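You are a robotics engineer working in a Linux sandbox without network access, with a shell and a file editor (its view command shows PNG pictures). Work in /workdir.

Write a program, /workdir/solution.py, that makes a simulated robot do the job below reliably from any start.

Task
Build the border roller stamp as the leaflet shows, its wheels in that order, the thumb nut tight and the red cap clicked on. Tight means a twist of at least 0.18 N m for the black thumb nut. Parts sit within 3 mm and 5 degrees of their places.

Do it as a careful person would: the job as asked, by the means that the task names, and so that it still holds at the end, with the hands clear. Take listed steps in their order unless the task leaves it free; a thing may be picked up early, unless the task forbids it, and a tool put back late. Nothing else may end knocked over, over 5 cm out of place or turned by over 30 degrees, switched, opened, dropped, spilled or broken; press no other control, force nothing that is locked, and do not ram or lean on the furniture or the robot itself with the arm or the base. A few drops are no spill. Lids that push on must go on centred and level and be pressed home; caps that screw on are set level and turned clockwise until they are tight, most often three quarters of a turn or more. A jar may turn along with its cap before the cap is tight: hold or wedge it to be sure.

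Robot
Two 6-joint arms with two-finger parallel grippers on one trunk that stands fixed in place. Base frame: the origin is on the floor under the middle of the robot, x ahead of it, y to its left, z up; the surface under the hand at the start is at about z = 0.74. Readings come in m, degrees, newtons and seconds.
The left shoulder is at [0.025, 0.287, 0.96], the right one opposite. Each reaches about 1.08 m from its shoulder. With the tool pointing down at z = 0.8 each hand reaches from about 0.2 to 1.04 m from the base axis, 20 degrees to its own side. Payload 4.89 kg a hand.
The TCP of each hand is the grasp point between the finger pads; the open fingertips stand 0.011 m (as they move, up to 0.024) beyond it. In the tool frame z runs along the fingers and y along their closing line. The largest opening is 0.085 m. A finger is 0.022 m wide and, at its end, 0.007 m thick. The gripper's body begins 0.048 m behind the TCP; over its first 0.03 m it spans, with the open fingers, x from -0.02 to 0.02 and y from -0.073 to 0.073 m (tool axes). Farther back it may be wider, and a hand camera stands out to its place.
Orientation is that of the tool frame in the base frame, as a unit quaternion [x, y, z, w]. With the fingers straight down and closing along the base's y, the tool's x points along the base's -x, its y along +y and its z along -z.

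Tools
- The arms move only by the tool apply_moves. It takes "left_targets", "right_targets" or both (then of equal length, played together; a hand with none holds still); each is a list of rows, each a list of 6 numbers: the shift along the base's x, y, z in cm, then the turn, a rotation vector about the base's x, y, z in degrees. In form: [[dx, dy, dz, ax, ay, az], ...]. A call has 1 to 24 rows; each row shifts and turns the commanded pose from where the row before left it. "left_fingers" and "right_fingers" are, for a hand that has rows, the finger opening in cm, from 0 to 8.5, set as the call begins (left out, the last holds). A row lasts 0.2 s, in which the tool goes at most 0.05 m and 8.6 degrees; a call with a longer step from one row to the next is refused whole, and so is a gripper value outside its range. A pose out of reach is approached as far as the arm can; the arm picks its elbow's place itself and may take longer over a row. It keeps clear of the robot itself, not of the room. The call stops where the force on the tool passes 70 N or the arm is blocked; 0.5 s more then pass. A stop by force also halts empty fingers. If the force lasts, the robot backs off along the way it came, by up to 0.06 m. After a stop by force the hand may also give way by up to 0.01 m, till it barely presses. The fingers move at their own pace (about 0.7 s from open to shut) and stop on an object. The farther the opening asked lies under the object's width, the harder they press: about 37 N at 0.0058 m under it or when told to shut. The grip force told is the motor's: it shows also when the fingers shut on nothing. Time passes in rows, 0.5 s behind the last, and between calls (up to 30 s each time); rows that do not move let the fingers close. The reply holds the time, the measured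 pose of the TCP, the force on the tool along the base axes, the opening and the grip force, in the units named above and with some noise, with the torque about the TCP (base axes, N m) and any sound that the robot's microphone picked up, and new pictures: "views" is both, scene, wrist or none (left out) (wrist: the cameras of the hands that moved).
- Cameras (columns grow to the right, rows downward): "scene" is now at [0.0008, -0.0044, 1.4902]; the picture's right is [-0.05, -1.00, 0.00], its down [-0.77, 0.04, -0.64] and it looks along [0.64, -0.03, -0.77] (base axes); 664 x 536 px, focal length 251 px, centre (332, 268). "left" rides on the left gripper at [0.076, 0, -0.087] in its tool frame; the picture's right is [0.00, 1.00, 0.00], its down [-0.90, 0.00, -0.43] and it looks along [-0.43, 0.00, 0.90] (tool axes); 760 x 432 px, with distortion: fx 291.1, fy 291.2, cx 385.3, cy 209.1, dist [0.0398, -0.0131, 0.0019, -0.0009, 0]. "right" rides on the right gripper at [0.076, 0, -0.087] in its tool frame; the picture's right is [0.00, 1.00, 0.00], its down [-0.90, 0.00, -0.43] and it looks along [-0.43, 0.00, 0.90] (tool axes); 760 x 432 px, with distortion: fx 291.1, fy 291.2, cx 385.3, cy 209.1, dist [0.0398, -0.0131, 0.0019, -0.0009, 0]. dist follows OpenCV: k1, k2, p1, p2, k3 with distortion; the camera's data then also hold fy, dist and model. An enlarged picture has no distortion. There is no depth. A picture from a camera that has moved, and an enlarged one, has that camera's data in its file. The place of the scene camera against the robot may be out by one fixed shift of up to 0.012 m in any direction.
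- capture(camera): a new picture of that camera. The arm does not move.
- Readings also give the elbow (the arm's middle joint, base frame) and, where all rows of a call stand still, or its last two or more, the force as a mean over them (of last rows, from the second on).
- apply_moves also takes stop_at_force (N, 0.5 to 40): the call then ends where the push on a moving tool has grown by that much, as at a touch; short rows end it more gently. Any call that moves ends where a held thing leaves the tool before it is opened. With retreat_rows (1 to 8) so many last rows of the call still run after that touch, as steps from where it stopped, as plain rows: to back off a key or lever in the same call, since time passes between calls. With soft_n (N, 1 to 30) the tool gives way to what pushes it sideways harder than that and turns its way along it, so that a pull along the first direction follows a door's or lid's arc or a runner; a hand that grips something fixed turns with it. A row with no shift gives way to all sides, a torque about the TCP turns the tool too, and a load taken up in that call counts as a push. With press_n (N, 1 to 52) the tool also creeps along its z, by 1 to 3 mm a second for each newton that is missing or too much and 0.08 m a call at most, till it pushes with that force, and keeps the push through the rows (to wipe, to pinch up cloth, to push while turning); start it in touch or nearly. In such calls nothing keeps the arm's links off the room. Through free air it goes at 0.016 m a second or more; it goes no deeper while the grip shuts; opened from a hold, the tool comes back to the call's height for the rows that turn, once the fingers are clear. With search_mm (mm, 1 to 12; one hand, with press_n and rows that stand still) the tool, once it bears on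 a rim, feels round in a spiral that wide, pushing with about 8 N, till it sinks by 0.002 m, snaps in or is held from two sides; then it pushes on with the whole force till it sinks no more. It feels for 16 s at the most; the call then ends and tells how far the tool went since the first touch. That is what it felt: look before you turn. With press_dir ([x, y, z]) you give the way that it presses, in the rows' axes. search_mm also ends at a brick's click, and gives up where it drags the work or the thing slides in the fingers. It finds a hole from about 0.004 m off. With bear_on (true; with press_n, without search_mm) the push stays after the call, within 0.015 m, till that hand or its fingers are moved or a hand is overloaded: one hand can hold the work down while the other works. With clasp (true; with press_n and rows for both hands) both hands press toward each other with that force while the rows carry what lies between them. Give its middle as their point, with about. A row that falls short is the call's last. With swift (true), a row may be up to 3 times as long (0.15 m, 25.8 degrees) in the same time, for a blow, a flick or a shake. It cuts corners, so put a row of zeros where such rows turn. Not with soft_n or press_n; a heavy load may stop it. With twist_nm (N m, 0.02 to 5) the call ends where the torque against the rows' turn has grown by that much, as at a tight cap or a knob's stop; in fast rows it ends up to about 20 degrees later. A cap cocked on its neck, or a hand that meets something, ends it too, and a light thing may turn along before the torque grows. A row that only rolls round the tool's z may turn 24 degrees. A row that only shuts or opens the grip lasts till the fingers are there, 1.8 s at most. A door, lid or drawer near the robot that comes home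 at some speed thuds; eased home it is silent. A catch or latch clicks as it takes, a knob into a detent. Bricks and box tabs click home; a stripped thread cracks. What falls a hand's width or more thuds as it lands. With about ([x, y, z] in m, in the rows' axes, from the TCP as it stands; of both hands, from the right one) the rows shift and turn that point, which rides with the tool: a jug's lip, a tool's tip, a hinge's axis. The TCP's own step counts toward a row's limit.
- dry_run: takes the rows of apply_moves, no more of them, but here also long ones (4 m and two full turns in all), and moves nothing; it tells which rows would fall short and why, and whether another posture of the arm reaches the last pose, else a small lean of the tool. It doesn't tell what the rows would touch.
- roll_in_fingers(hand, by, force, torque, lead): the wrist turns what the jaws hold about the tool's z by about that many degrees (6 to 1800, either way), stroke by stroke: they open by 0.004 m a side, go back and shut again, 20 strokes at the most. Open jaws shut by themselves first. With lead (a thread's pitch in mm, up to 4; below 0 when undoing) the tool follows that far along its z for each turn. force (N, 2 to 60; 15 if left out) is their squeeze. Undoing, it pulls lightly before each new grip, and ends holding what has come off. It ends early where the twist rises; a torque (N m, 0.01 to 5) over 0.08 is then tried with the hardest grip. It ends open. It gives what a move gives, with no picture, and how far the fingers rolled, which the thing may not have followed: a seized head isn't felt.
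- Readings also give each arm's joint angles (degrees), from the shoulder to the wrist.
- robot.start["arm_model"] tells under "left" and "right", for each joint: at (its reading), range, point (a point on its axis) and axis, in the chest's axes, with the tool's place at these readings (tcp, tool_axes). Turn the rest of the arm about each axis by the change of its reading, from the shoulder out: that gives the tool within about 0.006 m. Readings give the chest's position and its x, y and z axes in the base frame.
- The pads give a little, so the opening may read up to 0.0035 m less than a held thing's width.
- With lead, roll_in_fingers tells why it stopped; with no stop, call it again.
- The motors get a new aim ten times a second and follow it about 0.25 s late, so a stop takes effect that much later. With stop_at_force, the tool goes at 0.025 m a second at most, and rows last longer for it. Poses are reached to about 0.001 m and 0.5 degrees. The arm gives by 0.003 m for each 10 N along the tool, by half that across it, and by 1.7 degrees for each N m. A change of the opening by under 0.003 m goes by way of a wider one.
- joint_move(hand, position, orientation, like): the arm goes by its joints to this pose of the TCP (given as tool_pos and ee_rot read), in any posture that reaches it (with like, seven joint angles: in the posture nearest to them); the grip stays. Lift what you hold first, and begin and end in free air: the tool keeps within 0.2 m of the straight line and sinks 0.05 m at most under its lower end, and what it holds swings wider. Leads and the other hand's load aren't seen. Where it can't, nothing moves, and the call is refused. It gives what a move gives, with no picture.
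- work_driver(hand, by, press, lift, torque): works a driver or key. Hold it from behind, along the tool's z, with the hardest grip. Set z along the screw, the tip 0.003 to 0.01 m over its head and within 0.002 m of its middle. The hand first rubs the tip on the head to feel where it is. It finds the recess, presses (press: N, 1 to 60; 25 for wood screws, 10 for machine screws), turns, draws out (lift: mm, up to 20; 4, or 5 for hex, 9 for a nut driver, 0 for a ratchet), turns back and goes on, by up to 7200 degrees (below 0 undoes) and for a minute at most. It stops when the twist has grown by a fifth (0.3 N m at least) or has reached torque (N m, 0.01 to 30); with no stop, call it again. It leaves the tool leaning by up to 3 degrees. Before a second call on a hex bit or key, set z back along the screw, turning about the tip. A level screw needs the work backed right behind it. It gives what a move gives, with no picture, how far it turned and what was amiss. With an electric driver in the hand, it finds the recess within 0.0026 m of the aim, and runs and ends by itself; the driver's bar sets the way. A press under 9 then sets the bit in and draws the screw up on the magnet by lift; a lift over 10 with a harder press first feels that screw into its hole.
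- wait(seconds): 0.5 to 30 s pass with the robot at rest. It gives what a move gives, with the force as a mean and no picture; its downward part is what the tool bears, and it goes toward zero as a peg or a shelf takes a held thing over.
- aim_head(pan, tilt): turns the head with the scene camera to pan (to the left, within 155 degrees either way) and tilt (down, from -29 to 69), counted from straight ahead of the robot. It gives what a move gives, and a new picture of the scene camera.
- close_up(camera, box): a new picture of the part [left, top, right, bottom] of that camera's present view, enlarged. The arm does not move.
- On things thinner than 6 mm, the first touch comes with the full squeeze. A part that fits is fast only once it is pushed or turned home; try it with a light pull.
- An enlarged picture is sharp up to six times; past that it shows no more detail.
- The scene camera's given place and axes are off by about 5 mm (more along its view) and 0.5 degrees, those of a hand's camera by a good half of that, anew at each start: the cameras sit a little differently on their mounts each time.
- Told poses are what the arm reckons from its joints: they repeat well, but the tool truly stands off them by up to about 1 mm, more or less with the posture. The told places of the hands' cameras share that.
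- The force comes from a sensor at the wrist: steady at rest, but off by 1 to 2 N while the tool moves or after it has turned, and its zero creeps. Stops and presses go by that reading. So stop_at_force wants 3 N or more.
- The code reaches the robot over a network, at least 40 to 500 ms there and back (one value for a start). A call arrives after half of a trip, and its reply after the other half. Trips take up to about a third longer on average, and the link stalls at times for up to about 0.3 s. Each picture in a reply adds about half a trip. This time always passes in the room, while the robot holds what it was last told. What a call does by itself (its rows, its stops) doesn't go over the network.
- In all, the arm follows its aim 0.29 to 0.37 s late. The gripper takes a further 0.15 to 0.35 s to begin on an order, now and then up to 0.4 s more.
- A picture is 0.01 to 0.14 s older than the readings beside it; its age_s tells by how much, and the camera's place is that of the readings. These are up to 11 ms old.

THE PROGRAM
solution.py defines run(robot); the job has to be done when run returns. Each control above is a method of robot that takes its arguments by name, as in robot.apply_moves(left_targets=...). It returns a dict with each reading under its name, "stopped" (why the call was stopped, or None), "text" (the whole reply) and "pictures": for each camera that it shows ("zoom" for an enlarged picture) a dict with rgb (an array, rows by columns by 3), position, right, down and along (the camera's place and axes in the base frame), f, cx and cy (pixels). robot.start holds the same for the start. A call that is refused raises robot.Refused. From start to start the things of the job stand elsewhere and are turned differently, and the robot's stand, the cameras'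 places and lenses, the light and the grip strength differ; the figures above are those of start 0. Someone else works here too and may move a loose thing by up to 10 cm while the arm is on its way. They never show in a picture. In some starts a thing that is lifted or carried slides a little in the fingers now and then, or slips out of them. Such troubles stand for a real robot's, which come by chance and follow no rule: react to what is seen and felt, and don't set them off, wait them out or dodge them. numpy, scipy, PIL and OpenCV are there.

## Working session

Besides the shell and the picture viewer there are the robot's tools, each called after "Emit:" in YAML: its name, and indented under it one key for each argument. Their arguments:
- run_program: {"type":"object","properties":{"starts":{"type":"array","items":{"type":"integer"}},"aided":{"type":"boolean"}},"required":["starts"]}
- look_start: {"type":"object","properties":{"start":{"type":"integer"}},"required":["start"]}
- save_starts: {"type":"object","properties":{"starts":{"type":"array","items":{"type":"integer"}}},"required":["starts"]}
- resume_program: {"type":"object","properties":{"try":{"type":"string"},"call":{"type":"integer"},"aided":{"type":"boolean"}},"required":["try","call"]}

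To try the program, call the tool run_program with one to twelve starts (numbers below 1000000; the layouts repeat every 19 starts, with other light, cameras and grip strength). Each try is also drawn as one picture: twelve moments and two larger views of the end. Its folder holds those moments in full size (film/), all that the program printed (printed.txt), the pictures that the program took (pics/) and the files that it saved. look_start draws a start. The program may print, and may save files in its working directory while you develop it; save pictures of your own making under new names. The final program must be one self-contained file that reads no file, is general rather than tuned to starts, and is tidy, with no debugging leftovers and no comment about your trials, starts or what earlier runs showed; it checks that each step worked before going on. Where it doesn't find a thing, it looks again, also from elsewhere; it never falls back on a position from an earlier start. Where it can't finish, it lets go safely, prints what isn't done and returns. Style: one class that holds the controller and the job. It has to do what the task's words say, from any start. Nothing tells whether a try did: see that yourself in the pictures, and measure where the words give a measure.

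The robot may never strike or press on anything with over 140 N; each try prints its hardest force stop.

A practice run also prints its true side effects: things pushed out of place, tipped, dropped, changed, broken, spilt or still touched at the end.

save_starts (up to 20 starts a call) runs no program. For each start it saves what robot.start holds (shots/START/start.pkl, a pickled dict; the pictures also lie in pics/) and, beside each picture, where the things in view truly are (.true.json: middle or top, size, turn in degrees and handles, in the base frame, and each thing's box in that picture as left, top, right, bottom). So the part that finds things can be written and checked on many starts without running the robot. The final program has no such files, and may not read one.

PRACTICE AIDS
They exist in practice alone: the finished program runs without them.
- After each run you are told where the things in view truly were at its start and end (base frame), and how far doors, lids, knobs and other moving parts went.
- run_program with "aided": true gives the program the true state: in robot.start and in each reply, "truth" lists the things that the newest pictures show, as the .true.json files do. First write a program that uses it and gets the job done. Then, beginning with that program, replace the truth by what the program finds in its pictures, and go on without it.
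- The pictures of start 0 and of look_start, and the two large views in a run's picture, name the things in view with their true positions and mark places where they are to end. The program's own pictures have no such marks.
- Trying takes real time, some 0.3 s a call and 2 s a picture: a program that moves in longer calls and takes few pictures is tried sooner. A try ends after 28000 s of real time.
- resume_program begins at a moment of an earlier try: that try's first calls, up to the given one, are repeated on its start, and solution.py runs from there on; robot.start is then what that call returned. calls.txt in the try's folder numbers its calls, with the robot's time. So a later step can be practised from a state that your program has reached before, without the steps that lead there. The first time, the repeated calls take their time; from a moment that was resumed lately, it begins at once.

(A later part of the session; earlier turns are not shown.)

```bash
cd /workdir && cat src/c_vision.py src/d_find.py
```

```text
# ---------------------------------------------------------------------------------- pictures

def view_of(picture, correction=np.eye(4), covers=()):
    """A picture as a pinhole view. Covers are the posed solids that are known to block it."""
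    rgb, f, cx, cy = np.asarray(picture["rgb"], np.uint8), picture["f"], picture["cx"], picture["cy"]
    if picture.get("dist") is not None:
        matrix = np.array([[f, 0, cx], [0, f, cy], [0, 0, 1]])
        rgb = cv2.undistort(rgb, matrix, np.array(picture["dist"], float))
    axes = Rotation.from_matrix(np.c_[picture["right"], picture["down"], picture["along"]])
    told = pose_of(picture["position"], axes.as_matrix())
    tone = cv2.GaussianBlur(np.log(rgb.astype(np.float32) + 20), (0, 0), 0.8)
    return SimpleNamespace(rgb=rgb, tone=tone, f=f, centre=np.array([cx, cy]) - 0.5, told=told,
                           pose=told @ correction, covers=list(covers))


def project(view, points):
    local = (np.asarray(points) - view.pose[:3, 3]) @ view.pose[:3, :3]
    return view.centre + view.f * local[..., :2] / np.maximum(local[..., 2:], 1e-3)


def in_picture(view, points, border=3):
    pixels = project(view, points)
    return ((pixels > border) & (pixels < np.array(view.rgb.shape[1::-1]) - 1 - border)).all(-1)


def pixel_size(view, point):
    return max((point - view.pose[:3, 3]) @ view.pose[:3, 2], 0.02) / view.f


def sample(view, image, points):
    """The image's values at a two-dimensional array of points in space."""
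    pixels = np.clip(project(view, points), -1e4, 1e4).astype(np.float32)
    return cv2.remap(image, pixels, None, cv2.INTER_LINEAR, borderMode=cv2.BORDER_REPLICATE)


def edge_hits(view, points, tangents, reach):
    """Looks across each expected edge; gives the normals, and the edges' offsets and clearness."""
    normals = unit(np.cross(tangents, points - view.pose[:3, 3]))
    step = 0.8 * pixel_size(view, points.mean(0))
    count = int(reach / step) + 4
    across = points[:, None] + np.arange(-count, count + 1)[:, None] * step * normals[:, None]
    strips = [sample(view, view.tone, across + k * step * tangents[:, None]) for k in (-2, 0, 2)]
    profile = np.mean(strips, axis=0)
    askew = np.linalg.norm(strips[2] - strips[0], axis=2)[:, 2:-2]
    slope = np.linalg.norm(profile[:, 2:] - profile[:, :-2], axis=2)
    before, here, after = slope[:, :-2], slope[:, 1:-1], slope[:, 2:]
    grain = np.clip(3.5 * np.percentile(slope, 20), 0.025, 0.06)
    peaks = np.where((here > before) & (here >= after) & (here > askew), here, 0)
    rows, best = np.arange(len(points))[:, None], np.argsort(-peaks, axis=1)[:, :5]
    fraction = 0.5 * (before - after) / np.minimum(before - 2 * here + after, -1e-9)
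    offsets = (best + np.clip(fraction[rows, best], -0.5, 0.5) + 2 - count) * step
    strength = peaks[rows, best]
    rank = np.sqrt(strength / np.maximum(strength[:, :1], 1e-6))
    return normals, offsets, strength ** 4 / (strength ** 4 + grain ** 4) * (0.5 + 0.5 * rank)


def fit(shape, pose, views, slack, reach=2.5 * MM, prior=None):
    """Fits a shape to the edges in some views; gives its pose and the share of its edges found.

    Slack is how far it may be from the prior pose (the first guess, if none is given): degrees
    about x, y and z, then mm along them. In the share, edges of rare directions count for more.
    """
    prior = pose if prior is None else prior
    stiffness = np.diag(1 / np.r_[np.radians(slack[:3]), np.array(slack[3:]) * MM] ** 2)
    support = 0.0
    for span in (reach, reach / 2, 0.0):
        start, pivot = pose, carry(pose, shape.middle)
        found = []
        for view in views:
            points, tangents, weights = visible_edges(shape, pose, view)
            if len(points) >= 10:
                placed, blur = carry(pose, points), max(0.7 * pixel_size(view, pivot), 0.16 * MM)
                hits = edge_hits(view, placed, tangents @ pose[:3, :3].T, span + 5 * blur)
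                found.append((points, weights, np.full(len(points), blur), *hits))
        if not found:
            return pose, 0.0
        points, weights, blur, normals, offsets, clearness = map(np.concatenate, zip(*found))
        for width in np.linspace(span / 2, span / 5, 6):
            placed, pivot = carry(pose, points), carry(pose, shape.middle)
            misses = offsets - ((placed - carry(start, points)) * normals).sum(1, keepdims=True)
            spread = np.hypot(blur, width)
            pull = clearness * np.exp(-0.5 * (misses / spread[:, None]) ** 2)
            total = pull.sum(1) + 1e-9
            trust = weights * total / (total + 0.15) / (3 * spread) ** 2
            slopes = np.c_[np.cross(placed - pivot, normals), normals]
            drift = np.r_[Rotation.from_matrix(pose[:3, :3] @ prior[:3, :3].T).as_rotvec(),
                          pivot - carry(prior, shape.middle)]
            twist = np.linalg.solve((slopes.T * trust) @ slopes + stiffness,
                                    slopes.T @ (trust * (pull * misses).sum(1) / total)
                                    - stiffness @ drift)
            pose = shifted(turned_about(pose, pivot, nudge(twist)[:3, :3]), twist[3:])
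        matched = (clearness * np.exp(-0.5 * (misses / (2 * blur[:, None])) ** 2)).max(1)
        spread = (normals.T * weights) @ normals / weights.sum() + 0.1 * np.eye(3)
        shares = weights * (normals * np.linalg.solve(spread, normals.T).T).sum(1)
        support = float(matched @ shares / shares.sum())
    return pose, support


def camera_correction(told_poses, sightings):
    """A camera's true pose in its told frame, from sightings of one point; also the worst miss."""
    def misses(values):
        rows = []
        for told, seen in zip(told_poses, sightings):
            miss = carry(inverse(told @ nudge(values[:6])), values[6:]) - seen
            rows.append(miss - 0.9 * (miss @ unit(seen)) * unit(seen))
        return np.array(rows)

    def cost(values):
        return np.r_[misses(values).ravel() / (0.12 * MM),
                     values[:3] / np.radians(0.4), values[3:6] / (4 * MM)]

    first = np.r_[np.zeros(6), carry(told_poses[0], sightings[0])]
    values = least_squares(cost, first, x_scale=MM).x
    return nudge(values[:6]), np.linalg.norm(misses(values), axis=1).max()


# ---------------------------------------------------------------------------------- finding

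def on_level(view, points, z):
    """Where the lines of sight through some points meet the height z."""
    eye = view.pose[:3, 3]
    return eye + (points - eye) * (z - eye[2]) / (points[..., 2:] - eye[2])


def level_grid(low, high, step, z):
    """Points that cover a level rectangle, x down the rows and y along them."""
    x, y = (np.arange(a, b + step / 2, step) for a, b in zip(low, high))
    return np.stack(np.broadcast_arrays(x[:, None], y, z), -1)


def top_view(views, low, high, step=0.7 * MM):
    """Joins views taken from one place into one that looks straight down on the table."""
    grid = level_grid(low, high, step, TABLE_Z)
    rgb, inner = np.zeros(grid.shape, np.float32), np.zeros(grid.shape[:2], np.float32)
    for view in views:
        rows, columns = (np.bartlett(size) for size in view.rgb.shape[:2])
        weight = sample(view, np.outer(rows, columns).astype(np.float32), grid) ** 2 + 1e-12
        rgb += weight[..., None] * sample(view, view.rgb, grid)
        inner += weight
    eye = views[0].pose[:3, 3]
    cy, cx = (eye[:2] - low) / step + 0.5
    return view_of({"rgb": rgb / inner[..., None], "f": (eye[2] - TABLE_Z) / step, "cx": cx, "cy": cy,
                    "position": eye, "right": (0, 1, 0), "down": (1, 0, 0), "along": -UP},
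                   covers=views[0].covers)


def colour_mask(colour, rgb):
    """Which pixels of a patch can be of that colour; greys are judged against the whole patch."""
    hue, saturation, value = cv2.split(cv2.cvtColor(rgb.astype(np.float32), cv2.COLOR_RGB2HSV))
    if colour in HUES:
        middle, tolerance, least = HUES[colour]
        return (np.abs((hue - middle + 180) % 360 - 180) < tolerance) & (saturation > least)
    if colour == "black":
        return (value < min(0.75 * np.percentile(value, 70), 125)) & (saturation * value < 24)
    if colour == "wood":
        return (np.abs(hue - 33) < 17) & (saturation > 0.2)
    return (saturation < 0.36) & (value > 0.3 * np.median(value))


def skin(shape, pose, view):
    """Points just inside the outline of a shape's first solid, which show its colour."""
    solid = shape.solids[0]
    xy, normals = outline(solid, 3 * MM)
    middle = (solid[5] + solid[6]) / 2
    face = solid[6] - MM if carry(inverse(pose), view.pose[:3, 3])[2] > middle else solid[5] + MM
    return carry(pose, np.vstack([with_z(xy - 2.5 * MM * normals, z) for z in (face, middle)]))


def colour_share(thing, pose, view):
    """How much of a thing's skin has its colour, were it in that pose; a half, if none of it shows."""
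    points, middle = skin(thing.shape, pose, view), carry(pose, thing.shape.middle)
    unseen = covered(view, points)
    around = level_grid(middle[:2] - 0.04, middle[:2] + 0.04, 3 * MM, middle[2]).reshape(-1, 3)
    mask = colour_mask(thing.colour, sample(view, view.rgb, np.vstack([points, around])[None]))
    return np.average(np.where(unseen, 0.5, mask[0, :len(points)]), weights=np.where(unseen, 0.15, 1.0))


def resting_rotations(shape, fineness, rolls):
    """The ways in which a shape may lie, closely enough spaced for its outline to be matched."""
    leans = [turn((0, 1, 0), tilt) for tilt in TILTS[shape.kind]]
    for lean in leans + [turn((1, 0, 0), roll) for roll in rolls]:
        upright = abs(lean[2, 2])
        length = 0.02 if shape.is_round and upright > 0.01 else max(shape.size)
        count = 4 * int(fineness * np.clip(5 * length, 0.08, 0.5))
        for yaw in [0] if shape.is_round and upright > 0.99 else np.arange(count) * 360 / count:
            yield turn(UP, yaw) @ lean


def resting_pose(shape, rotation, spot):
    """The pose of a shape that lies on a spot, its middle above that."""
    height = -((shape.points - shape.middle) @ rotation[2]).min()
    return pose_of(spot + height * UP - rotation @ shape.middle, rotation)


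def edge_layers(view, grid, thing):
    """At each point of a level grid: an edge's doubled direction as x and y, and the thing's colour."""
    step = grid[1, 0, 0] - grid[0, 0, 0]
    tone = np.mean([sample(view, view.tone, grid + (x, y, 0)) for x, y
                    in itertools.product((-step / 4, step / 4), repeat=2)], axis=0)
    down, along = (cv2.Sobel(tone, -1, *order, scale=1 / 8) for order in ((0, 1), (1, 0)))
    edges = ((down + 1j * along) ** 2).sum(2)
    edges /= np.abs(edges) + 0.05 ** 2
    sparse = on_level(view, grid[::2, ::2], grid[0, 0, 2] + max(0.0, thing.shape.size[2] - 0.014))
    blind = covered(view, sparse.reshape(-1, 3)).reshape(sparse.shape[:2])
    clear = cv2.resize(blind.astype(np.float32), grid.shape[1::-1]) < 0.2
    coloured = colour_mask(thing.colour, sample(view, view.rgb, grid))
    return np.float32(np.dstack([edges.real, edges.imag, coloured]) * clear[..., None])


def matches(thing, view, spot, radius, fineness, rolls=()):
    """Slides a thing round a spot in each way that it may lie; yields the best scores and poses."""
    shape = thing.shape
    step = max(min(max(shape.size), 0.08) / fineness, 1.3 * pixel_size(view, spot), radius / 70)
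    poses = [resting_pose(shape, rotation, spot) for rotation in resting_rotations(shape, fineness, rolls)]

    def cells(points):
        return (on_level(view, points, spot[2]) - spot)[:, :2] / step

    half = int(max(np.abs(cells(carry(pose, shape.points))).max() for pose in poses)) + 4
    slide = int(radius / step) + 1
    reach = (half + slide) * step
    layers = edge_layers(view, level_grid(spot[:2] - reach, spot[:2] + reach, step, spot[2]), thing)
    if (np.linalg.norm(layers[..., :2], axis=2) * layers[..., 2] > 0.4).sum() < 12:
        return
    for pose in poses:
        points, tangents, weights = visible_edges(shape, pose, view, whole=True)
        edge, inside = cells(carry(pose, points)), cells(skin(shape, pose, view))
        across = -(unit(cells(carry(pose, points + MM * tangents)) - edge) @ (1, 1j)) ** 2
        across *= weights / weights.sum()
        template = np.zeros((2 * half + 1, 2 * half + 1, 3), np.float32)
        for layer, (where, values) in enumerate(((edge, across.real), (edge, across.imag),
                                                 (inside, 0.4 / len(inside)))):
            np.add.at(template[..., layer], tuple(np.rint(where.T + half).astype(int)), values)
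        scores = cv2.matchTemplate(layers, template, cv2.TM_CCORR)
        peaks = np.argwhere(scores == cv2.dilate(scores, np.ones((15, 15))))
        for peak in peaks[np.argsort(-scores[tuple(peaks.T)])[:3]]:
            yield scores[tuple(peak)], shifted(pose, np.r_[(peak - slide) * step, 0])


def ranked(found):
    """The poses of some matches, the best first; and those of them that are upright."""
    poses = [pose for _, pose in sorted(found, key=lambda match: -match[0])]
    return poses, [pose for pose in poses if pose[2, 2] > 0.99]


def plausibility(thing, pose, view):
    """From 0 to 1: whether enough of a thing would show in that pose, and in its own colour."""
    shown, whole = (visible_edges(thing.shape, pose, view, whole)[2].sum() for whole in (False, True))
    return min(1.0, shown / whole / 0.5) * min(1.0, colour_share(thing, pose, view) / 0.5)


def search(thing, views, spot, radius):
    """The best pose of a thing that lies near a spot, and how well the views support it."""
    found, level = ranked(matches(thing, views[0], spot, radius, 45, ROLLS.get(thing.kind, ())))
    reach = min(max(thing.shape.size) / 12, 5 * MM)
    best = None, 0.0
    for pose, lean in [(pose, 0.3) for pose in level[:1]] + [(pose, 8) for pose in level[:1] + found[:5]]:
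        pose, support = fit(thing.shape, pose, views, (lean, lean, 8, 6, 6, 5), reach)
        if support > 0.4:
            pose, support = fit(thing.shape, pose, views, (lean, lean, 3, 3, 3, 3), reach / 2)
        support *= plausibility(thing, pose, views[0])
        if support > best[1] + 0.01:
            best = pose, support
    return best


def likely_spots(thing, view, low, high):
    """Yields the places in a level rectangle where a view may show such a thing, the best first."""
    radius = 0.12 * (view.pose[2, 3] - TABLE_Z)
    middles = level_grid(low + radius, high, 2 * radius, BOARD_Z).reshape(-1, 3)
    found, level = ranked(match for spot in middles for match in matches(thing, view, spot, radius, 28))
    given = []
    for pose in level[:3] + found:
        xy = carry(pose, thing.shape.middle)[:2]
        if all(np.linalg.norm(xy - other) > 0.018 for other in given):
            given.append(xy)
            yield xy


def find_board(view):
    """The pose of the wooden board in a view from above, or None."""
    small = cv2.resize(view.rgb, None, fx=0.25, fy=0.25, interpolation=cv2.INTER_AREA)
    warmth = np.uint8(np.clip(100 + 130 * np.log((small[..., 0] + 5.0) / (small[..., 2] + 5.0)), 0, 255))
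    warm = cv2.threshold(warmth, 0, 1, cv2.THRESH_OTSU)[1] & colour_mask("wood", small)
    warm = cv2.morphologyEx(warm, cv2.MORPH_OPEN, np.ones((15, 15)))
    shape, scale = shape_of("board"), 4 * pixel_size(view, BOARD_Z * UP)
    for contour in cv2.findContours(warm, cv2.RETR_EXTERNAL, cv2.CHAIN_APPROX_SIMPLE)[0]:
        corners = (cv2.boxPoints(cv2.minAreaRect(contour)) - view.centre / 4)[:, ::-1] * scale
        short, long = sorted(np.diff(corners[:3], axis=0), key=np.linalg.norm)
        if np.allclose(np.linalg.norm([short, long], axis=1), shape.size[:2], rtol=0.15):
            middle = np.r_[view.pose[:2, 3] + corners.mean(0), TABLE_Z]
            pose = pose_of(middle, turn(UP, np.degrees(np.arctan(short[1] / short[0]))))
            return fit(shape, pose, [view], (0.01, 0.01, 3, 10, 10, 0.01), 10 * MM)[0]
    return None


def find_leaflet(view, board):
    """The pose of the leaflet, the light sheet that leans behind the board, or None."""
    shape = shape_of("leaflet")
    xy, normals = outline(shape.solids[0], 20 * MM)
    xy, normals = xy[normals[:, 1] > -0.5], normals[normals[:, 1] > -0.5]
    shifts = level_grid((0.2, -0.2), (0.34, 0.2), 4 * MM, 0.0).reshape(-1, 1, 3) @ board[:3, :3].T
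    found = []
    for yaw, lift in itertools.product(range(-4, 5), (-3 * MM, 4 * MM, 11 * MM)):
        rotation = board[:3, :3] @ turn(UP, yaw - 90) @ turn((1, 0, 0), 60)
        pose = resting_pose(shape, rotation, board[:3, 3] + lift * UP)
        paper, beside = (sample(view, view.tone, carry(pose, with_z(xy + out * normals, 0)) + shifts)
                         for out in (-3.5 * MM, 3.5 * MM))
        scores = np.tanh((paper - beside).mean(2) / 0.1).mean(1)
        found.append((scores.max(), shifted(pose, shifts[scores.argmax(), 0])))
    score, pose = max(found, key=lambda match: match[0])
    return pose if score > 0.5 else None


def read_wheel_order(view, leaflet):
    """The wheels' colours in the leaflet's steps 2, 4, 6, 8 and 10, or None if they are unclear."""
    def print_at(x, y, half_width, half_height):
        grid = level_grid((x - half_width, y - half_height), (x + half_width, y + half_height), 1, 0)
        return sample(view, view.rgb, carry(leaflet, grid * MM)).reshape(-1, 3)

    paper = np.median(print_at(0, 0, 200, 140), axis=0)
    hues = []
    for row, column in (divmod(step - 1, 6) for step in (2, 4, 6, 8, 10)):
        icon = print_at(-146 + 67 * column, 108 - 86 * row, 11, 8) / paper
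        vivid = icon[np.ptp(icon, axis=1) > 0.4 * icon.max(1)]
        if len(vivid) < 25:
            return None
        hues.append(cv2.cvtColor(np.float32([[np.median(vivid, axis=0)]]), cv2.COLOR_RGB2HSV)[0, 0, 0])

    def misfit(order):
        return np.linalg.norm([(hue - HUES[colour][0] + 180) % 360 - 180
                               for hue, colour in zip(hues, order)])

    order = min(itertools.permutations(WHEEL_COLOURS), key=misfit)
    return order if misfit(order) < 50 else None
```

```bash
cd /workdir && cat mk.sh dev/z_dev.py dev/x_drop.py dev/t_mock.py dev/ed.py dev/lib.py; ls runs; ps aux | grep t_mock | head
```

```text
#!/bin/sh
# mk.sh [dev [extra files]]
cd /workdir; cat src/[a-y]*.py > solution.py
if [ "$1" = dev ]; then shift; cat dev/z_dev.py "$@" >> solution.py; fi
python3 -c "import ast;ast.parse(open('solution.py').read())" && wc -l solution.py


# ======================================================================== DEV APPENDIX
import time as _time, traceback as _tb, pickle as _pk
np.set_printoptions(precision=2, suppress=True, linewidth=200)
_D = SimpleNamespace(out=None, depth=0, me=None, truth={}, n=0, calls=0, fits=[])
def _log(*a):
    t = _D.me.readings.get('time_s', 0) if _D.me else 0
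    print(f"{t:6.1f} #{_D.calls:<3d}", ' ' * _D.depth, *a, file=_D.out); _D.out.flush()
_NAMES = dict(frame='stamp frame', spacer='spacer', roller='ink roller', bridge='bridge', nut='nut', cap='cap')
def _true(th, near):
    key = _NAMES.get(th.kind) or th.colour + ' stamp'
    c = [t for t in _D.truth if key in t['name']]
    return min(c, key=lambda t: np.linalg.norm(near - t['centre'])) if c else None
def _err(th, pose):
    if pose is None: return 'None'
    m = carry(pose, shape_of(th.kind).middle); t = _true(th, m)
    s = f"at {(m * 1000).round()} tilt {tilt_of(pose):.1f}"
    if th.kind == 'frame': s += f" yaw {np.degrees(np.arctan2(pose[1, 0], pose[0, 0])):.1f}"
    return s + (f" ERR {((m - t['centre']) / MM).round(1)} tt {t['tilt']}" if t else '')
def _save(tag, view, items):
    im = view.rgb[..., ::-1].copy()
    for shape, pose in items:
        if pose is not None:
            for u in project(view, carry(pose, visible_edges(shape, pose, view)[0])): cv2.circle(im, (int(round(u[0])), int(round(u[1]))), 1, (0, 255, 0), -1)
    cv2.imwrite(f"v{_D.calls:03d}_{tag.replace(' ', '_')}.jpg", im)
def _wrap(name, after=None, quiet=False):
    f = getattr(StampBuilder, name)
    def g(self, *a, **k):
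        if not quiet: _log(name, *[getattr(x, 'name', x) for x in a if isinstance(x, (str, int, float)) or hasattr(x, 'name')])
        _D.depth += not quiet; outer, _D.fits = _D.fits, []
        try: r = f(self, *a, **k)
        except Exception as e:
            if not getattr(e, 'seen', 0):
                e.seen = 1; _log('!!', name, repr(e)[:300], self.gap(self.hand), self.readings[self.hand + '_grip_force'], 'fits', np.array([x[2] for x in _D.fits[-8:]]))
                if _D.fits: _save('FAIL_' + name, _D.fits[-1][3][0], [_D.fits[-1][:2]])
                if not isinstance(e, RuntimeError): _log(_tb.format_exc())
                _state(self)
            raise
        finally: _D.depth -= not quiet
        try: after and after(self, r, *a, **k)
        except Exception as e: _log('LOGBUG', name, repr(e))
        _D.fits = (outer + _D.fits)[-60:]
        return r
    setattr(StampBuilder, name, g)
_fit = fit
def fit(shape, pose, views, *a, **k):
    p, q = _fit(shape, pose, views, *a, **k); _D.fits.append((shape, p, q, views)); del _D.fits[:-120]; return p, q
_cc = camera_correction
def camera_correction(a, b):
    c, m = _cc(a, b); _log('cal', len(a), c[:3, 3] / MM, rotation_between(np.eye(4), c), 'miss %.2f' % (m / MM)); return c, m
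def _a_scan(s, r, view, cam, *a):
    for th in [s.frame] + s.loose: _log(' ', th.name, _err(th, th.pose))
    _save('scan', view, [(t.shape, t.pose) for t in s.lying()])
def _a_locate(s, view, th):
    _log(' =', _err(th, th.pose), 'sup %.2f' % max([x[2] for x in _D.fits if x[0] is th.shape] or [0])); _save('loc_' + th.name, view, [(th.shape, th.pose)])
def _a_refresh(s, r, th, views, *a):
    if len(views) > 1 or not r or len(_D.fits) > 1: _log(' refresh', th.name, r, len(_D.fits), 'sup %.2f' % max(x[2] for x in _D.fits), _err(th, th.pose))
def _a_grip(s, r):
    g = inverse(s.grip); _log(' grip', carry(g, s.held.shape.middle) / MM, 'axis', np.degrees(g[:2, 2]), 'sup %.2f/%.2f' % (_D.fits[0][2], max(x[2] for x in _D.fits)), _err(s.held, s.tool(s.hand) @ g))
    _save('grip_' + s.held.name, _D.fits[0][3][0], [(s.held.shape, g)])
def _a_frame(s, view, *a):
    _log(' frame', 'sup %.2f' % _D.fits[-1][2], len(_D.fits), 'rawtilt %.2f' % tilt_of(_D.fits[-1][1]), _err(s.frame, s.frame.pose)); _save('frame', view, [_D.fits[-1][:2]])
def _a_plan(s, r, hand, th):
    if r is None: _log(' plan', hand, None); return
    g = inverse(r[0]) @ th.pose; w, x, z, d = GRIPS[th.kind]; c = carry(g, (x, 0, z))
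    o = np.r_[180 - tilt_of(r[0]), 180 - tilt_of(g), c[0] / MM, (c[2] + d - fingertip(w)) / MM, 14 - (r[2] - w) / MM].round()
    if np.abs(o).max() > 0: _log(' plan', hand, 'lean,pitch,aside,shy,narrow', o)
def _a_height(s, r, part, *a):
    f = [x for x in _D.fits if x[0] is part.shape]; t = _true(part, carry(s.frame.pose, part.seat))
    _log(' height', None if r is None else round(r / MM, 1), np.array([x[2] for x in f[:4]]), 'TRUE %.1f tilt %d' % ((t['centre'][2] - s.frame.pose[2, 3] - part.seat[2] - part.shape.middle[2]) / MM, t['tilt']) if t else '')
    if f: _save('seat_' + part.name, f[0][3][0], [f[0][:2]])
def _state(s, *a, **k): _pk.dump({**{k: v for k, v in vars(s).items() if k not in ('robot', 'lenses')}, 'readings': {k: v for k, v in s.readings.items() if k != 'pictures'}}, open(f'state{_D.calls}.pkl', 'wb')) if _DEV_STATE else 0
for _n in 'make_room survey seek read_leaflet calibrate set_down tighten press_down recover slide_on withdraw'.split(): _wrap(_n)
_wrap('install', _state); _wrap('prepare_frame', _state)
_wrap('align_head', lambda s, r: _log(' board', s.board[:3, 3] * 1000, 'sup %.2f' % _D.fits[-1][2], [t['centre'] for t in _D.truth if 'board' in t['name']]))
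_wrap('pick', lambda s, r, th: _log(' held', s.hand, s.gap(s.hand), s.readings[s.hand + '_grip_force'], carry(inverse(s.grip), th.shape.middle) / MM))
_wrap('scan', _a_scan); _wrap('locate', _a_locate, True); _wrap('refresh', _a_refresh, True); _wrap('measure_grip', _a_grip, True)
_wrap('measure_frame', _a_frame, True); _wrap('plan_grasp', _a_plan, True); _wrap('height_over_seat', _a_height, True)
_wrap('plan_fit', lambda s, r, p: _log(' fit lift %.0f yaw %.0f' % ((r[2, 3] - p.seat[2]) / MM, np.degrees(np.arctan2(r[1, 0], r[0, 0])))), True)
_wrap('lower', lambda s, r, h, *a, **k: _log(' lower short %.1f' % (r / MM), s.readings[h + '_ft_force']) if abs(r) > MM else 0, True)
def _nut(s):
    T = {k: t for t in _D.truth for k in ('nut', 'frame') if k in t['name']}; h = s.hand; o = OTHER[h]; r = s.readings
    return (f"rel {(T['nut']['yaw'] - T['frame']['yaw']) % 360:.0f} fy {T['frame']['yaw']:.0f} {T['nut']['centre']}" if len(T) == 2 else '') + f" tcp {r[h + '_tool_pos']} lean {180 - tilt_of(s.tool(h)):.1f} F {r[h + '_ft_force']} T {r[h + '_ft_torque']} g {r[h + '_grip_force']} HF {r[o + '_ft_force']}"
_wrap('command', lambda s, r, h, rows, *a, **k: _log(' turn %.0f' % np.sum(rows, 0)[5], k, _nut(s)) if s.loose and s.loose[0].kind == 'nut' and s.loose[0].on_frame and not np.any(np.array(rows)[:, :2]) and np.sum(rows, 0)[5] < 0 else 0, True)
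class _Proxy:
    def __init__(s, r): s.r = r; s.start = r.start; s.Refused = r.Refused
    def __getattr__(s, n):
        def call(**k):
            if _time.time() - _D.t0 > _LIMIT * 60: raise KeyboardInterrupt
            _D.calls += 1; r = getattr(s.r, n)(**k)
            if r.get('truth'): _D.truth = r['truth'] + [t for t in _D.truth if all(t['name'] != u['name'] or 'spacer' in u['name'] and np.linalg.norm(np.subtract(t['centre'], u['centre'])) > .006 for u in r['truth'])]
            if r.get('stopped') or r.get('heard') or 'search_mm' in k: _log('   >', 'SEARCH' * ('search_mm' in k), (r.get('stopped') or '').replace('the force on the tool changed by as much as was asked', 'force').split('; the comm')[0][:110], r.get('heard') or '')
            return r
        return call
_DEV_STATE = True; _LIMIT = 60
def run(robot):
    _D.out = open('dev.txt', 'w'); _D.truth = robot.start.get('truth') or []; t0 = _time.process_time(); _D.t0 = _time.time()
    _D.me = StampBuilder(_Proxy(robot))
    try: _D.me.run()
    except KeyboardInterrupt: print('DEV TIME LIMIT')
    except Exception: _log(_tb.format_exc()); print(_tb.format_exc()[-150:])
    _log('cpu', round(_time.process_time() - t0), 'real', round(_time.time() - _D.t0))

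_run = StampBuilder.run
def _x(s):
    f = [t for t in _D.truth if 'stamp frame' in t['name']][0]['centre'][:2]
    lay = [k for k, p in enumerate([(.635, .137), (.64, -.086), (.664, -.037), (.584, -.101), (.678, -.032)]) if np.hypot(*np.subtract(f, p)) < .004]
    if not lay: return _run(s)
    global _LIMIT; _LIMIT = 40
    k = lay[0]; s.prepare()
    def upset(th, lean, low, near):
        s.pick(th); s.rise(s.hand); h = s.hand
        xy = carry(s.frame.pose, (0.11, 0.012, 0))[:2] if near else (0.66, 0.2 * SIDE[h])
        tool = pose_of((*xy, 0.9), turn(UP, 180 + 40 * SIDE[h]) @ turn((0, 1, 0), lean) @ FINGERS_DOWN)
        tool = shifted(tool, (BOARD_Z + (0.025 if low else 0.115) - s.swept_points(h, tool, .05)[:, 2].min()) * UP)
        s.travel(h, tool); s.let_go(h, th.width + .02); th.pose = None; s.command(h, STILL * 8)
        t = _true(th, tool[:3, 3]); _log('X dropped', th.name, t['centre'], t['tilt'])
    def right(th):
        s.pick(th); s.plan_fit(th); s.rise(s.hand); s.measure_grip(); s.set_down(); t = _true(th, middle_of(th)); _log('X righted', th.name, t['centre'], t['tilt'], s.failures)
    for kind, lean, low, near in [('roller', 30 * (k < 3), k < 2, 0), ('cap', 50, k % 2, 0), ('nut', 50, k % 2, 0), ('bridge', 0, 0, 1), ('cap', 10, 0, k % 2), ('spacer', 10, 0, 1), ('wheel', 0, 0, 1)]:
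        th = next(t for t in s.loose if t.kind == kind)
        try: s.keep_trying(functools.partial(upset, th, lean, low, near), th); s.keep_trying(functools.partial(right, th), th)
        except RuntimeError as e: _log('X FAILED', kind, e); print('X FAILED', kind); s.loose.remove(th)
    s.withdraw()
StampBuilder.run = _x
_seek = StampBuilder.seek
def _s(s, th):
    try: _seek(s, th)
    except RuntimeError:
        if _LIMIT == 40: s.failures = 9
        raise
StampBuilder.seek = _s
from lib import *
import lib, copy
def layout(seed, b):
    rng=np.random.default_rng(seed); U=rng.uniform
    b.board=pose_of((U(.65,.77),U(-.07,.05),.74),turn(UP,U(-2,2)))
    b.leaflet=resting_pose(shape_of('leaflet'),b.board[:3,:3]@turn(UP,-90)@turn((1,0,0),60),carry(b.board,(U(.245,.275),U(-.05,.05),0)))
    for level,c in enumerate(WHEEL_COLOURS): b.loose+=[b.new_thing('wheel',c,level),b.new_thing('spacer','grey',level)]
    b.loose[-1:]=itertools.starmap(b.new_thing,(("roller","black"),("bridge","grey"),("nut","black"),("cap","red")))
    b.loose[-3].pose=b.board@pose_of((.07,-.215,.017),turn(UP,-90))
    for th in [b.frame]+b.loose:
        while th.pose is None:
            xy=b.board[:2,3]+((U(-.22,.12),U(-.3,.3)) if th is b.frame else (U(-.32,.33),U(-.46,.46)))
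            if not .4<np.hypot(*xy)<1.04 or xy[0]<.34: continue
            tilt=90*(th.kind in('nut','cap','roller') and U()<SIDEP); tilt*=1+(seed>=100 and seed%2 and th.kind!='roller'); R=turn(UP,U(0,360))@turn((0,1,0),tilt)
            p=resting_pose(th.shape,R,b.spot_under(xy)); pts=carry(p,th.shape.points); o=b.off_board(pts)
            if o.min()<0 and pts[:,2].min()<.745:
                if th.kind in('wheel','spacer'):
                    e=np.array([b.off_board(np.r_[xy+d,0])-b.off_board(np.r_[xy,0]) for d in np.eye(2)*1e-4]+[0]); R=turn(np.cross(UP,e),17 if th.kind=='wheel' else 45)
                    p=resting_pose(th.shape,R,b.spot_under(xy))
                elif th is b.frame: p=shifted(p,.009*UP)
                else: continue
            pts=carry(p,th.shape.points)
            if min(clearance(with_z(pts[:,:2],z),posed(b.lying())+[(b.board,SOLIDS['board'][1:])]) for z in(.743,.752,.76))<GAP: continue
            l=pts-b.leaflet[:3,3]
            if ((abs(l[:,1])<.21+.025)&(l[:,0]>-.075-.025)).any(): continue
            th.pose=p
    for th in [b.frame]+b.loose: th.true=th.pose
class Mock(StampBuilder):
    def command(s,hand,rows,gap=None,**k):
        r=s.readings; t=s.tool(hand)
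        if gap is not None:
            r[hand+'_finger_gap']=min(gap,.085); r[hand+'_grip_force']=0
            if gap==0: r[hand+'_finger_gap']=(s.target if hand==s.hand else s.frame).width; r[hand+'_grip_force']=30
        for i,row in enumerate(np.array(rows,float)):
            if not row.any(): continue
            t=pose_of(t[:3,3]+row[:3]/100,cv2.Rodrigues(np.radians(row[3:]))[0]@t[:3,:3])
            if i%3==0:
                if not reaching(s.arms[hand],t): s.note.add(f'unreachable {hand} {t[:3,3]} {t[:3,2]}')
                if clearance(s.swept_points(hand,t,s.gap(hand)),[(s.leaflet,SOLIDS['round the leaflet']),(s.board,SOLIDS['walls'])]+posed(x for x in s.lying(s.target) if x is not s.frame))<-.001: s.note.add('COLLISION '+s.target.name)
        put(s,hand,t)
    def locate(s,th):
        s.target=th; s.hover_over(th); th.pose=th.true
        v=s.lenses[s.hand]; v.told=v.pose=s.tool(s.hand)@s.mounts[s.hand]; c=covered(s.aimed_at(th,v,s.hand),carry(th.pose,th.shape.points)).mean()
        if c>.3: s.note.add(f'{th.name} covered {c:.1f}')
    def look_at(s,th,*a):
        v=s.lenses[s.hand]; v.told=v.pose=s.tool(s.hand)@s.mounts[s.hand]; c=covered(s.aimed_at(th,v,s.hand),carry(th.pose,th.shape.points)).mean()
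        if c>.5: s.note.add(f'{th.name} covered2 {c:.1f}')
    def refresh(s,*a): return True
    def measure_grip(s): pass
    def measure_frame(s,*a): pass
    def survey(s):
        s.park(s.hand)
        for th in [s.frame]+s.loose:
            if th is not s.held and not th.on_frame: th.pose=th.true
    def set_down(s):
        th=s.held; g=s.grip; super().set_down(); t=tilt_of(th.pose); drop=((s.tool(s.hand)@inverse(g))-th.pose)[2,3]
        if t<45: th.pose=resting_pose(th.shape,levelled(th.pose,th.shape.middle)[:3,:3],s.spot_under(middle_of(th)))
        th.true=th.pose; s.ev.append(f'{th.kind[:3]}↓{t:.0f}°{drop/MM:.0f}')
    def height_over_seat(s,part,e):
        s.rise(s.hand); s.snapped=True; above=s.frame.pose@pose_of(part.seat)
        for tool in sorted([s.lookout(above@pose_of(rotation=turn(UP,y)@FINGERS_DOWN)) for y in range(0,360,90)],key=lambda t:spin_between(s.tool(s.hand),t))[:3]:
            p=s.way_to(s.hand,tool)
            if p: s.move(s.hand,p); return 0
        raise RuntimeError('no look')
    def run_nut_down(s,*a): s.tight=True
lib.fit=lambda sh,p,*a,**k:(p,1.0)
SIDEP=.3; GAP=.015
def make(seed):
    class R: Refused=ZeroDivisionError; start=pickle.load(open('/workdir/shots/0/start.pkl','rb'))
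    b=Mock(R); b.note=set(); b.ev=[]; layout(seed,b); b.target=b.frame
    for h in HANDS: put(b,h,b.parked(h))
    return b
def play(b):
    lib.print=lambda t: 'anew' in t or b.ev.append(t[18:-1])
    b.keep_trying(b.prepare_frame,b.frame)
    for part in list(b.loose): b.keep_trying(functools.partial(b.install,part),part)
if __name__=='__main__':
  for seed in range(*map(int,sys.argv[1:3])) if len(sys.argv)==3 else map(int,sys.argv[1].split(',')):
    b=make(seed); t0=time.time()
    try: play(b); res='ok'
    except RuntimeError as e: res=f'FAIL {e} @{(b.target.true[:3,3]*1000).round()} tilt {tilt_of(b.target.true):.0f}'; pickle.dump({k:v for k,v in vars(b).items() if k not in('robot','lenses')},open(f'/tmp/mock{seed}.pkl','wb'))
    print(seed,'%.0fs'%(time.time()-t0),res,'|',', '.join(f'{e}'+(f' x{b.ev.count(e)}' if b.ev.count(e)>1 else '') for e in dict.fromkeys(b.ev)),b.note or '',flush=True)
def sub(f,*pairs):
    p='/workdir/'+f; s=open(p).read()
    for a,b in zip(pairs[::2],pairs[1::2]):
        assert s.count(a)==1,(s.count(a),a); s=s.replace(a,b)
    open(p,'w').write(s)
def redef(f,name,text):
    import re
    p='/workdir/'+f; s=open(p).read()
    m=re.search(r'^( *)def %s\(.*?\n(?=\n+\1?\S|\Z)'%name,s,re.S|re.M); assert m,name
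    open(p,'w').write(s[:m.start()]+text.strip('\n')+'\n'+s[m.end():])
import pickle,glob,sys,time
for _f in sorted(glob.glob('/workdir/src/[a-y]*.py')): exec(compile(open(_f).read(),_f,'exec'))
np.set_printoptions(precision=2,suppress=True,linewidth=200)
def kind(n):
    for k,v in (('wheel','wheel'),('spacer','spacer'),('ink roller','roller'),('bridge','bridge'),('nut','nut'),('cap','cap'),('frame','frame'),('board','board'),('leaflet','leaflet')):
        if k in n: return v
def true_pose(t):
    k=kind(t['name']); c=np.array(t['centre']); R=turn(UP,t['yaw']+(90 if k=='board' else 0))
    if k=='frame': return pose_of(np.r_[c[:2],t['foot_top_z'][0]]-R[:,0]*0.0815,R)
    if k=='board': return pose_of(np.r_[c[:2],0.74],R)
    return pose_of(c-R@shape_of(k).middle,R)
def draw(view,shape,pose,im=None,col=(0,255,0)):
    im=view.rgb[...,::-1].copy() if im is None else im
    p,t,w=visible_edges(shape,pose,view)
    for u in project(view,carry(pose,p)): cv2.circle(im,(int(round(u[0])),int(round(u[1]))),1,col,-1)
    return im
def montage(ims,cols,w,out='/workdir/pics/m.png'):
    ims=[cv2.resize(i,(w,int(i.shape[0]*w/i.shape[1])),interpolation=cv2.INTER_AREA) for i in ims]
    h=max(i.shape[0] for i in ims); ims=[np.pad(i,((0,h-i.shape[0]),(0,0),(0,0))) for i in ims]
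    while len(ims)%cols: ims.append(ims[0]*0)
    cv2.imwrite(out,np.vstack([np.hstack(ims[k:k+cols]) for k in range(0,len(ims),cols)]))
def load(s): return pickle.load(open(f'/workdir/runs/007_start{s}/log.pkl','rb'))
def colour(n):
    if 'frame' in n: return 'wood'
    c=n.split()[0]; return c if c in HUES or c=='black' else 'grey'
def thing_of(n): return SimpleNamespace(kind=kind(n),shape=shape_of(kind(n)),colour=colour(n),name=n)
import json
def truth0(s):
    T={}
    for c in ('scene','left','right'):
        for t in json.load(open(f'/workdir/shots/{s}/pics/000_{c}.true.json'))['things']: T[t['name'],tuple(t['centre'])]=t
    return list(T.values())
def pic(path):
    d=json.load(open(path[:-4]+'.json')); d['rgb']=cv2.imread(path)[...,::-1].copy(); return d
def builder(run,call):
    class R: Refused=KeyError
    s=int(run.split('start')[1])%19; R.start=pickle.load(open(f'/workdir/shots/{s if s<8 else 0}/start.pkl','rb'))
    b=StampBuilder(R); vars(b).update(pickle.load(open(f'/workdir/runs/{run}/state{call}.pkl','rb'))); return b
def put(b,h,p): b.readings[h+'_tool_pos']=p[:3,3]; b.readings[h+'_ee_rot']=Rotation.from_matrix(p[:3,:3]).as_quat()
002_start0
003_start3
004_start4
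005_start4
006_start4
007_start0
007_start1
007_start2
007_start3
007_start4
007_start5
007_start6
007_start7
008_start4
009_start0
009_start1
009_start2
009_start3
009_start4
009_start5
009_start6
009_start7
010_start1
010_start19
010_start2
010_start24
010_start3
010_start4
010_start6
010_start7
011_start1
011_start19
011_start2
011_start24
011_start3
011_start4
011_start6
011_start7
012_start1
012_start2
012_start24
012_start38
012_start4
012_start6
012_start7
012_start8
013_start6
014_start1
014_start21
014_start23
014_start25
014_start26
014_start8
agent     4898  0.0  0.0   7696  3232 ?        S    08:06   0:00 timeout 2400 python3 t_mock.py 100 160
agent     5223  0.0  0.0   4320  2680 ?        S    08:45   0:00 grep t_mock
```

```bash
cd /workdir && kill 4898 4902; grep -n "X \|!!\| > " runs/014_start26/dev.txt | cut -c1-220 | head -70
```

```text
30: 128.2 #55      >   thud
31: 132.2 #56   X dropped roller [0.662, 0.2, 0.79] 0
57: 167.5 #74       >  stopped in row 10 (left hand): force 
59: 172.1 #75   X righted roller [0.669, 0.207, 0.79] 0 0
64: 186.3 #84      >  stopped in row 24 (left hand): the force on the tool passed its limit at 74 N (the readings are from after the 
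72: 218.0 #97      >  stopped in row 12 (left hand): the force on the tool passed its limit at 85 N (the readings are from after the 
79: 263.9 #114  X dropped red cap [0.678, -0.213, 0.754] 0
106: 301.8 #134  X righted red cap [0.645, -0.295, 0.754] 0 0
111: 326.8 #145  X dropped nut [0.682, -0.216, 0.756] 0
137: 371.6 #165  X righted nut [0.569, -0.294, 0.756] 0 0
144: 395.0 #176  X dropped bridge [0.609, -0.12, 0.773] 0
166: 432.2 #185   !! locate RuntimeError('the bridge is not where it was seen') 0.042 0.1 fits [0.13 0.12 0.33 0.35 0.33 0.39 0.25]
208: 494.0 #198   !! pick RuntimeError('the fingers do not get at the bridge') 0.0425 0.1 fits [0.76 0.88 0.77 0.88 0.55 0.58 0.91 0.79]
218: 509.9 #201   !! pick RuntimeError('the fingers do not get at the bridge') 0.0425 0.1 fits [0.63 0.67 0.51 0.52 0.69 0.84 0.89 0.81]
269: 575.7 #215   !! locate RuntimeError('the bridge is not where it was seen') 0.0425 0.0 fits [0.18 0.17 0.17 0.17 0.2  0.2  0.22]
322: 646.7 #232   !! locate RuntimeError('the bridge is not where it was seen') 0.0425 0.0 fits [0.22 0.23 0.23 0.23 0.23 0.21 0.21]
388: 723.0 #248   !! locate RuntimeError('the bridge is not where it was seen') 0.0425 0.0 fits [0.23 0.24 0.34 0.34 0.37 0.39 0.27]
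409: 752.5 #258   !! locate RuntimeError('the bridge is not where it was seen') 0.0425 0.0 fits [0.29 0.28 0.35 0.38 0.46 0.46 0.28 0.34]
431: 783.6 #267   !! locate RuntimeError('the bridge is not where it was seen') 0.0425 0.1 fits [0.21 0.27 0.38 0.37 0.31 0.48 0.51 0.27]
497: 858.4 #282   !! locate RuntimeError('the bridge is not where it was seen') 0.0416 0.1 fits [0.23 0.23 0.21 0.21 0.2  0.19 0.23]
563: 932.4 #297   !! locate RuntimeError('the bridge is not where it was seen') 0.042 0.1 fits [0.18 0.19 0.17 0.17 0.29 0.3  0.3 ]
564: 932.4 #297  X FAILED bridge the bridge is not where it was seen
569: 958.7 #308     >   thud
570: 962.7 #309  X dropped red cap [0.675, -0.17, 0.754] 180
595: 995.5 #328  X righted red cap [0.77, -0.194, 0.754] 180 0
600:1015.8 #338     >   thud
601:1020.0 #339  X dropped spacer [0.612, -0.12, 0.87] 10
623:1042.3 #351   !! pick RuntimeError('the spacer has moved') 0.0361 0.1 fits [0.52 0.24 0.24 0.25 0.24 0.24 0.26 0.23]
645:1066.5 #364   !! pick RuntimeError('the spacer has moved') 0.0361 0.0 fits [0.46 0.2  0.22 0.17 0.19 0.2  0.22 0.26]
667:1092.2 #377   !! pick RuntimeError('the spacer has moved') 0.0361 0.1 fits [0.53 0.18 0.21 0.26 0.26 0.27 0.27 0.22]
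689:1117.8 #390   !! pick RuntimeError('the spacer has moved') 0.0361 0.0 fits [0.46 0.22 0.23 0.17 0.17 0.2  0.24 0.25]
713:1148.9 #406   !! pick RuntimeError('the spacer has moved') 0.0363 0.1 fits [0.18 0.28 0.14 0.18 0.17 0.21 0.41 0.4 ]
736:1177.0 #419   !! pick RuntimeError('the spacer has moved') 0.0361 0.1 fits [0.49 0.25 0.27 0.33 0.21 0.32 0.28 0.31]
758:1201.0 #432   !! pick RuntimeError('the spacer has moved') 0.0363 0.0 fits [0.47 0.21 0.22 0.18 0.18 0.19 0.22 0.24]
780:1225.4 #445   !! pick RuntimeError('the spacer has moved') 0.0363 0.0 fits [0.63 0.23 0.24 0.25 0.24 0.22 0.25 0.3 ]
802:1249.5 #458   !! pick RuntimeError('the spacer has moved') 0.0363 0.1 fits [0.48 0.2  0.21 0.16 0.17 0.19 0.29 0.23]
824:1273.5 #471   !! pick RuntimeError('the spacer has moved') 0.0363 0.0 fits [0.46 0.22 0.22 0.17 0.16 0.19 0.26 0.25]
825:1273.5 #471  X FAILED spacer the spacer has moved
832:1304.8 #483  X dropped green wheel [0.607, -0.118, 0.785] 10
851:1329.3 #492   !! locate RuntimeError('the green wheel is not where it was seen') 0.0627 0.0 fits [0.47 0.38 0.4  0.41 0.38 0.37 0.48 0.45]
880:1378.4 #513  X righted green wheel [0.445, -0.147, 0.745] 0 1
```

```bash
cd /workdir && grep -n "X \|!!\| > " runs/014_start21/dev.txt | cut -c1-220 | head -40; ls runs/014_start21 | head -80 | tr '\n' ' '
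```

```text
31: 140.0 #54     !! command RuntimeError('the frame slipped out of the fingers') 0.0259 0.0 fits []
56: 213.7 #76   X dropped roller [0.66, 0.2, 0.788] 46
92: 251.5 #88    !! locate RuntimeError('the roller is not where it was seen') 0.042 0.0 fits [0.29 0.3  0.26 0.28 0.27 0.28 0.46 0.46]
128: 290.1 #99    !! locate RuntimeError('the roller is not where it was seen') 0.0415 0.1 fits [0.39 0.45 0.48 0.   0.2  0.   0.38 0.29]
267: 398.3 #123    !! seek RuntimeError('the roller is nowhere to be seen') 0.0852 0.2 fits [0.41 0.42 0.42 0.42 0.29 0.31 0.41 0.42]
268: 398.3 #123  X FAILED roller the roller is nowhere to be seen
273: 429.4 #133     >   thud
274: 433.6 #134  X dropped red cap [0.669, -0.208, 0.756] 90
300: 474.1 #152  !! plan_fit RuntimeError('the red cap must be gripped anew') 0.0139 27.8 fits []
311: 509.7 #168  X righted red cap [0.675, -0.22, 0.754] 0 1
317: 529.6 #178     >   thud
318: 534.0 #179  X dropped nut [0.566, -0.176, 0.747] 180
341: 574.6 #193  !! plan_fit RuntimeError('the nut must be gripped anew') 0.0257 28.1 fits []
352: 606.7 #208      >  stopped in row 11 (right hand): force 
354: 611.8 #209  X righted nut [0.526, -0.196, 0.747] 0 1
361: 627.0 #217     >  stopped in row 7 (right hand): the held thing left the tool 
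362: 631.3 #218  !! command RuntimeError('the bridge slipped out of the fingers') 0.0281 0.0 fits []
386: 672.3 #236     >   thud
387: 676.5 #237  X dropped bridge [0.66, 0.101, 0.765] 23
429: 745.2 #258  X righted bridge [0.774, 0.131, 0.751] 0 0
434: 778.0 #270  X dropped red cap [0.661, -0.202, 0.754] 0
459: 816.2 #289  X righted red cap [0.65, -0.221, 0.754] 0 0
464: 831.6 #298     >  stopped in row 17 (right hand): the held thing left the tool 
465: 837.7 #299  !! command RuntimeError('the spacer slipped out of the fingers') 0.0221 0.1 fits []
487: 875.6 #316     >   thud
488: 880.0 #317  X dropped spacer [0.643, 0.099, 0.87] 10
512: 912.8 #331  !! plan_fit RuntimeError('the spacer must be gripped anew') 0.0221 27.6 fits []
521: 941.2 #343  !! plan_fit RuntimeError('the spacer must be gripped anew') 0.0221 28.2 fits []
531: 985.9 #360  X righted spacer [0.799, 0.03, 0.753] 180 2
536:1007.8 #370     >   thud
537:1012.0 #371  X dropped green wheel [0.645, 0.102, 0.772] 56
564:1056.0 #390  X righted green wheel [0.5, 0.106, 0.745] 0 0
calls.txt dev.txt film film.png pics printed.txt solution.py state123.pkl state152.pkl state193.pkl state218.pkl state299.pkl state331.pkl state343.pkl state54.pkl state65.pkl state88.pkl state99.pkl v010_scan.jpg v045_loc_frame.jpg v048_loc_frame.jpg v062_scan.jpg v065_loc_frame.jpg v068_loc_roller.jpg v084_scan.jpg v086_scan.jpg v088_FAIL_locate.jpg v095_scan.jpg v097_scan.jpg v099_FAIL_locate.jpg v106_scan.jpg v108_scan.jpg v110_scan.jpg v112_scan.jpg v114_scan.jpg v117_scan.jpg v119_scan.jpg v121_scan.jpg v123_FAIL_seek.jpg v123_scan.jpg v126_loc_red_cap.jpg v142_scan.jpg v145_loc_red_cap.jpg v159_loc_red_cap.jpg v165_grip_red_cap.jpg v171_loc_nut.jpg v186_scan.jpg v189_loc_nut.jpg v200_loc_nut.jpg v206_grip_nut.jpg v212_loc_bridge.jpg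 v226_scan.jpg v229_loc_bridge.jpg v244_scan.jpg v246_scan.jpg v249_loc_bridge.jpg v255_grip_bridge.jpg v262_loc_red_cap.jpg v277_scan.jpg v280_loc_red_cap.jpg v286_grip_red_cap.jpg v292_loc_spacer.jpg v306_scan.jpg v309_loc_spacer.jpg v324_scan.jpg v327_loc_spacer.jpg v338_loc_spacer.jpg v351_loc_spacer.jpg v357_grip_spacer.jpg v363_loc_green_wheel.jpg v378_scan.jpg v381_loc_green_wheel.jpg v387_grip_green_wheel.jpg 
```

```bash
cd /workdir && sed -n 55,80p runs/014_start26/dev.txt | cut -c1-200; sed -n 80,100p runs/014_start26/calls.txt | cut -c1-400; cat runs/014_start26/printed.txt | head -20; ls runs/014_start26/film
```

```text
 164.8 #72    grip [-0.05  0.3  36.38] axis [-0.3   0.55] sup 0.74/0.86 at [663. 201. 913.] tilt 0.2 ERR [1.3 0.1 2.4] tt 0
 164.8 #72   set_down
 167.5 #74       >  stopped in row 10 (left hand): force 
 170.6 #74     lower short 1.9 [-0.3, 0.2, 0.9]
 172.1 #75   X righted roller [0.669, 0.207, 0.79] 0 0
 172.1 #75   pick red cap
 175.5 #78     = at [742.  78. 754.] tilt 0.0 ERR [1.4 0.7 0.5] tt 0 sup 0.95
 179.5 #80     refresh red cap True 1 sup 0.93 at [742.  78. 754.] tilt 0.0 ERR [1.3 0.8 0.5] tt 0
 183.9 #82    held left 0.0141 21.0 [ 0.32  0.   21.41]
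 186.3 #84      >  stopped in row 24 (left hand): the force on the tool passed its limit at 74 N (the readings are from after the 
 192.4 #84   recover red cap
 193.8 #85    set_down
 202.7 #88   pick red cap
 206.3 #91     refresh purple wheel True 15 sup 0.88 at [790. 185. 754.] tilt 0.0 ERR [ 0.5  0.7 -0. ] tt 0
 206.3 #91     = at [771. 257. 754.] tilt 0.0 ERR [0.2 0.2 0.5] tt 0 sup 0.96
 210.9 #93     refresh red cap True 1 sup 0.93 at [772. 258. 754.] tilt 0.0 ERR [0.7 0.7 0.5] tt 0
 215.6 #95    held left 0.0141 20.6 [ 0.19  0.   21.21]
 218.0 #97      >  stopped in row 12 (left hand): the force on the tool passed its limit at 85 N (the readings are from after the 
 221.3 #97   recover red cap
 222.7 #98    set_down
 231.5 #101  pick red cap
 242.3 #105    = at [721. 107. 754.] tilt 0.0 ERR [0.8 0.6 0.5] tt 0 sup 0.94
 246.2 #107    refresh red cap True 1 sup 0.92 at [720. 107. 754.] tilt 0.0 ERR [-0.2  0.7  0.5] tt 0
 250.9 #109   held right 0.0136 20.8 [-0.1   0.   21.51]
 263.9 #114  X dropped red cap [0.678, -0.213, 0.754] 0
 263.9 #114  recover red cap
80 179.6 s close_up
81 182.3 s apply_moves
82 183.9 s apply_moves
83 186.3 s apply_moves
84 192.4 s apply_moves
85 193.8 s apply_moves
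86 198.2 s apply_moves
87 201.0 s apply_moves
88 202.7 s apply_moves
89 206.3 s apply_moves
90 206.5 s close_up
91 207.4 s capture
92 210.9 s apply_moves
93 211.1 s close_up
94 213.8 s apply_moves
95 215.6 s apply_moves
96 218.0 s apply_moves
97 221.3 s apply_moves
98 222.7 s apply_moves
99 227.1 s apply_moves
100 229.9 s apply_moves
Trying again: the left arm was stopped in row 24 (left hand): the force on the tool passed its limit at 74 N (the readings are from after the stop); the commanded pose is now the measured one.
Trying again: the left arm was stopped in row 12 (left hand): the force on the tool passed its limit at 85 N (the readings are from after the stop); the commanded pose is now the measured one.
Trying again: the bridge is not where it was seen.
Trying again: the fingers do not get at the bridge.
Trying again: the fingers do not get at the bridge.
Trying again: the bridge is not where it was seen.
Trying again: the bridge is not where it was seen.
Trying again: the bridge is not where it was seen.
Trying again: the bridge is not where it was seen.
Trying again: the bridge is not where it was seen.
Trying again: the bridge is not where it was seen.
X FAILED bridge
Trying again: the spacer has moved.
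Trying again: the spacer has moved.
Trying again: the spacer has moved.
Trying again: the spacer has moved.
Trying again: the spacer has moved.
Trying again: the spacer has moved.
Trying again: the spacer has moved.
Trying again: the spacer has moved.
00_0s.png
01_62s.png
02_91s.png
03_137s.png
04_203s.png
05_297s.png
06_372s.png
07_560s.png
08_812s.png
09_1074s.png
10_1201s.png
11_1384s.png
```

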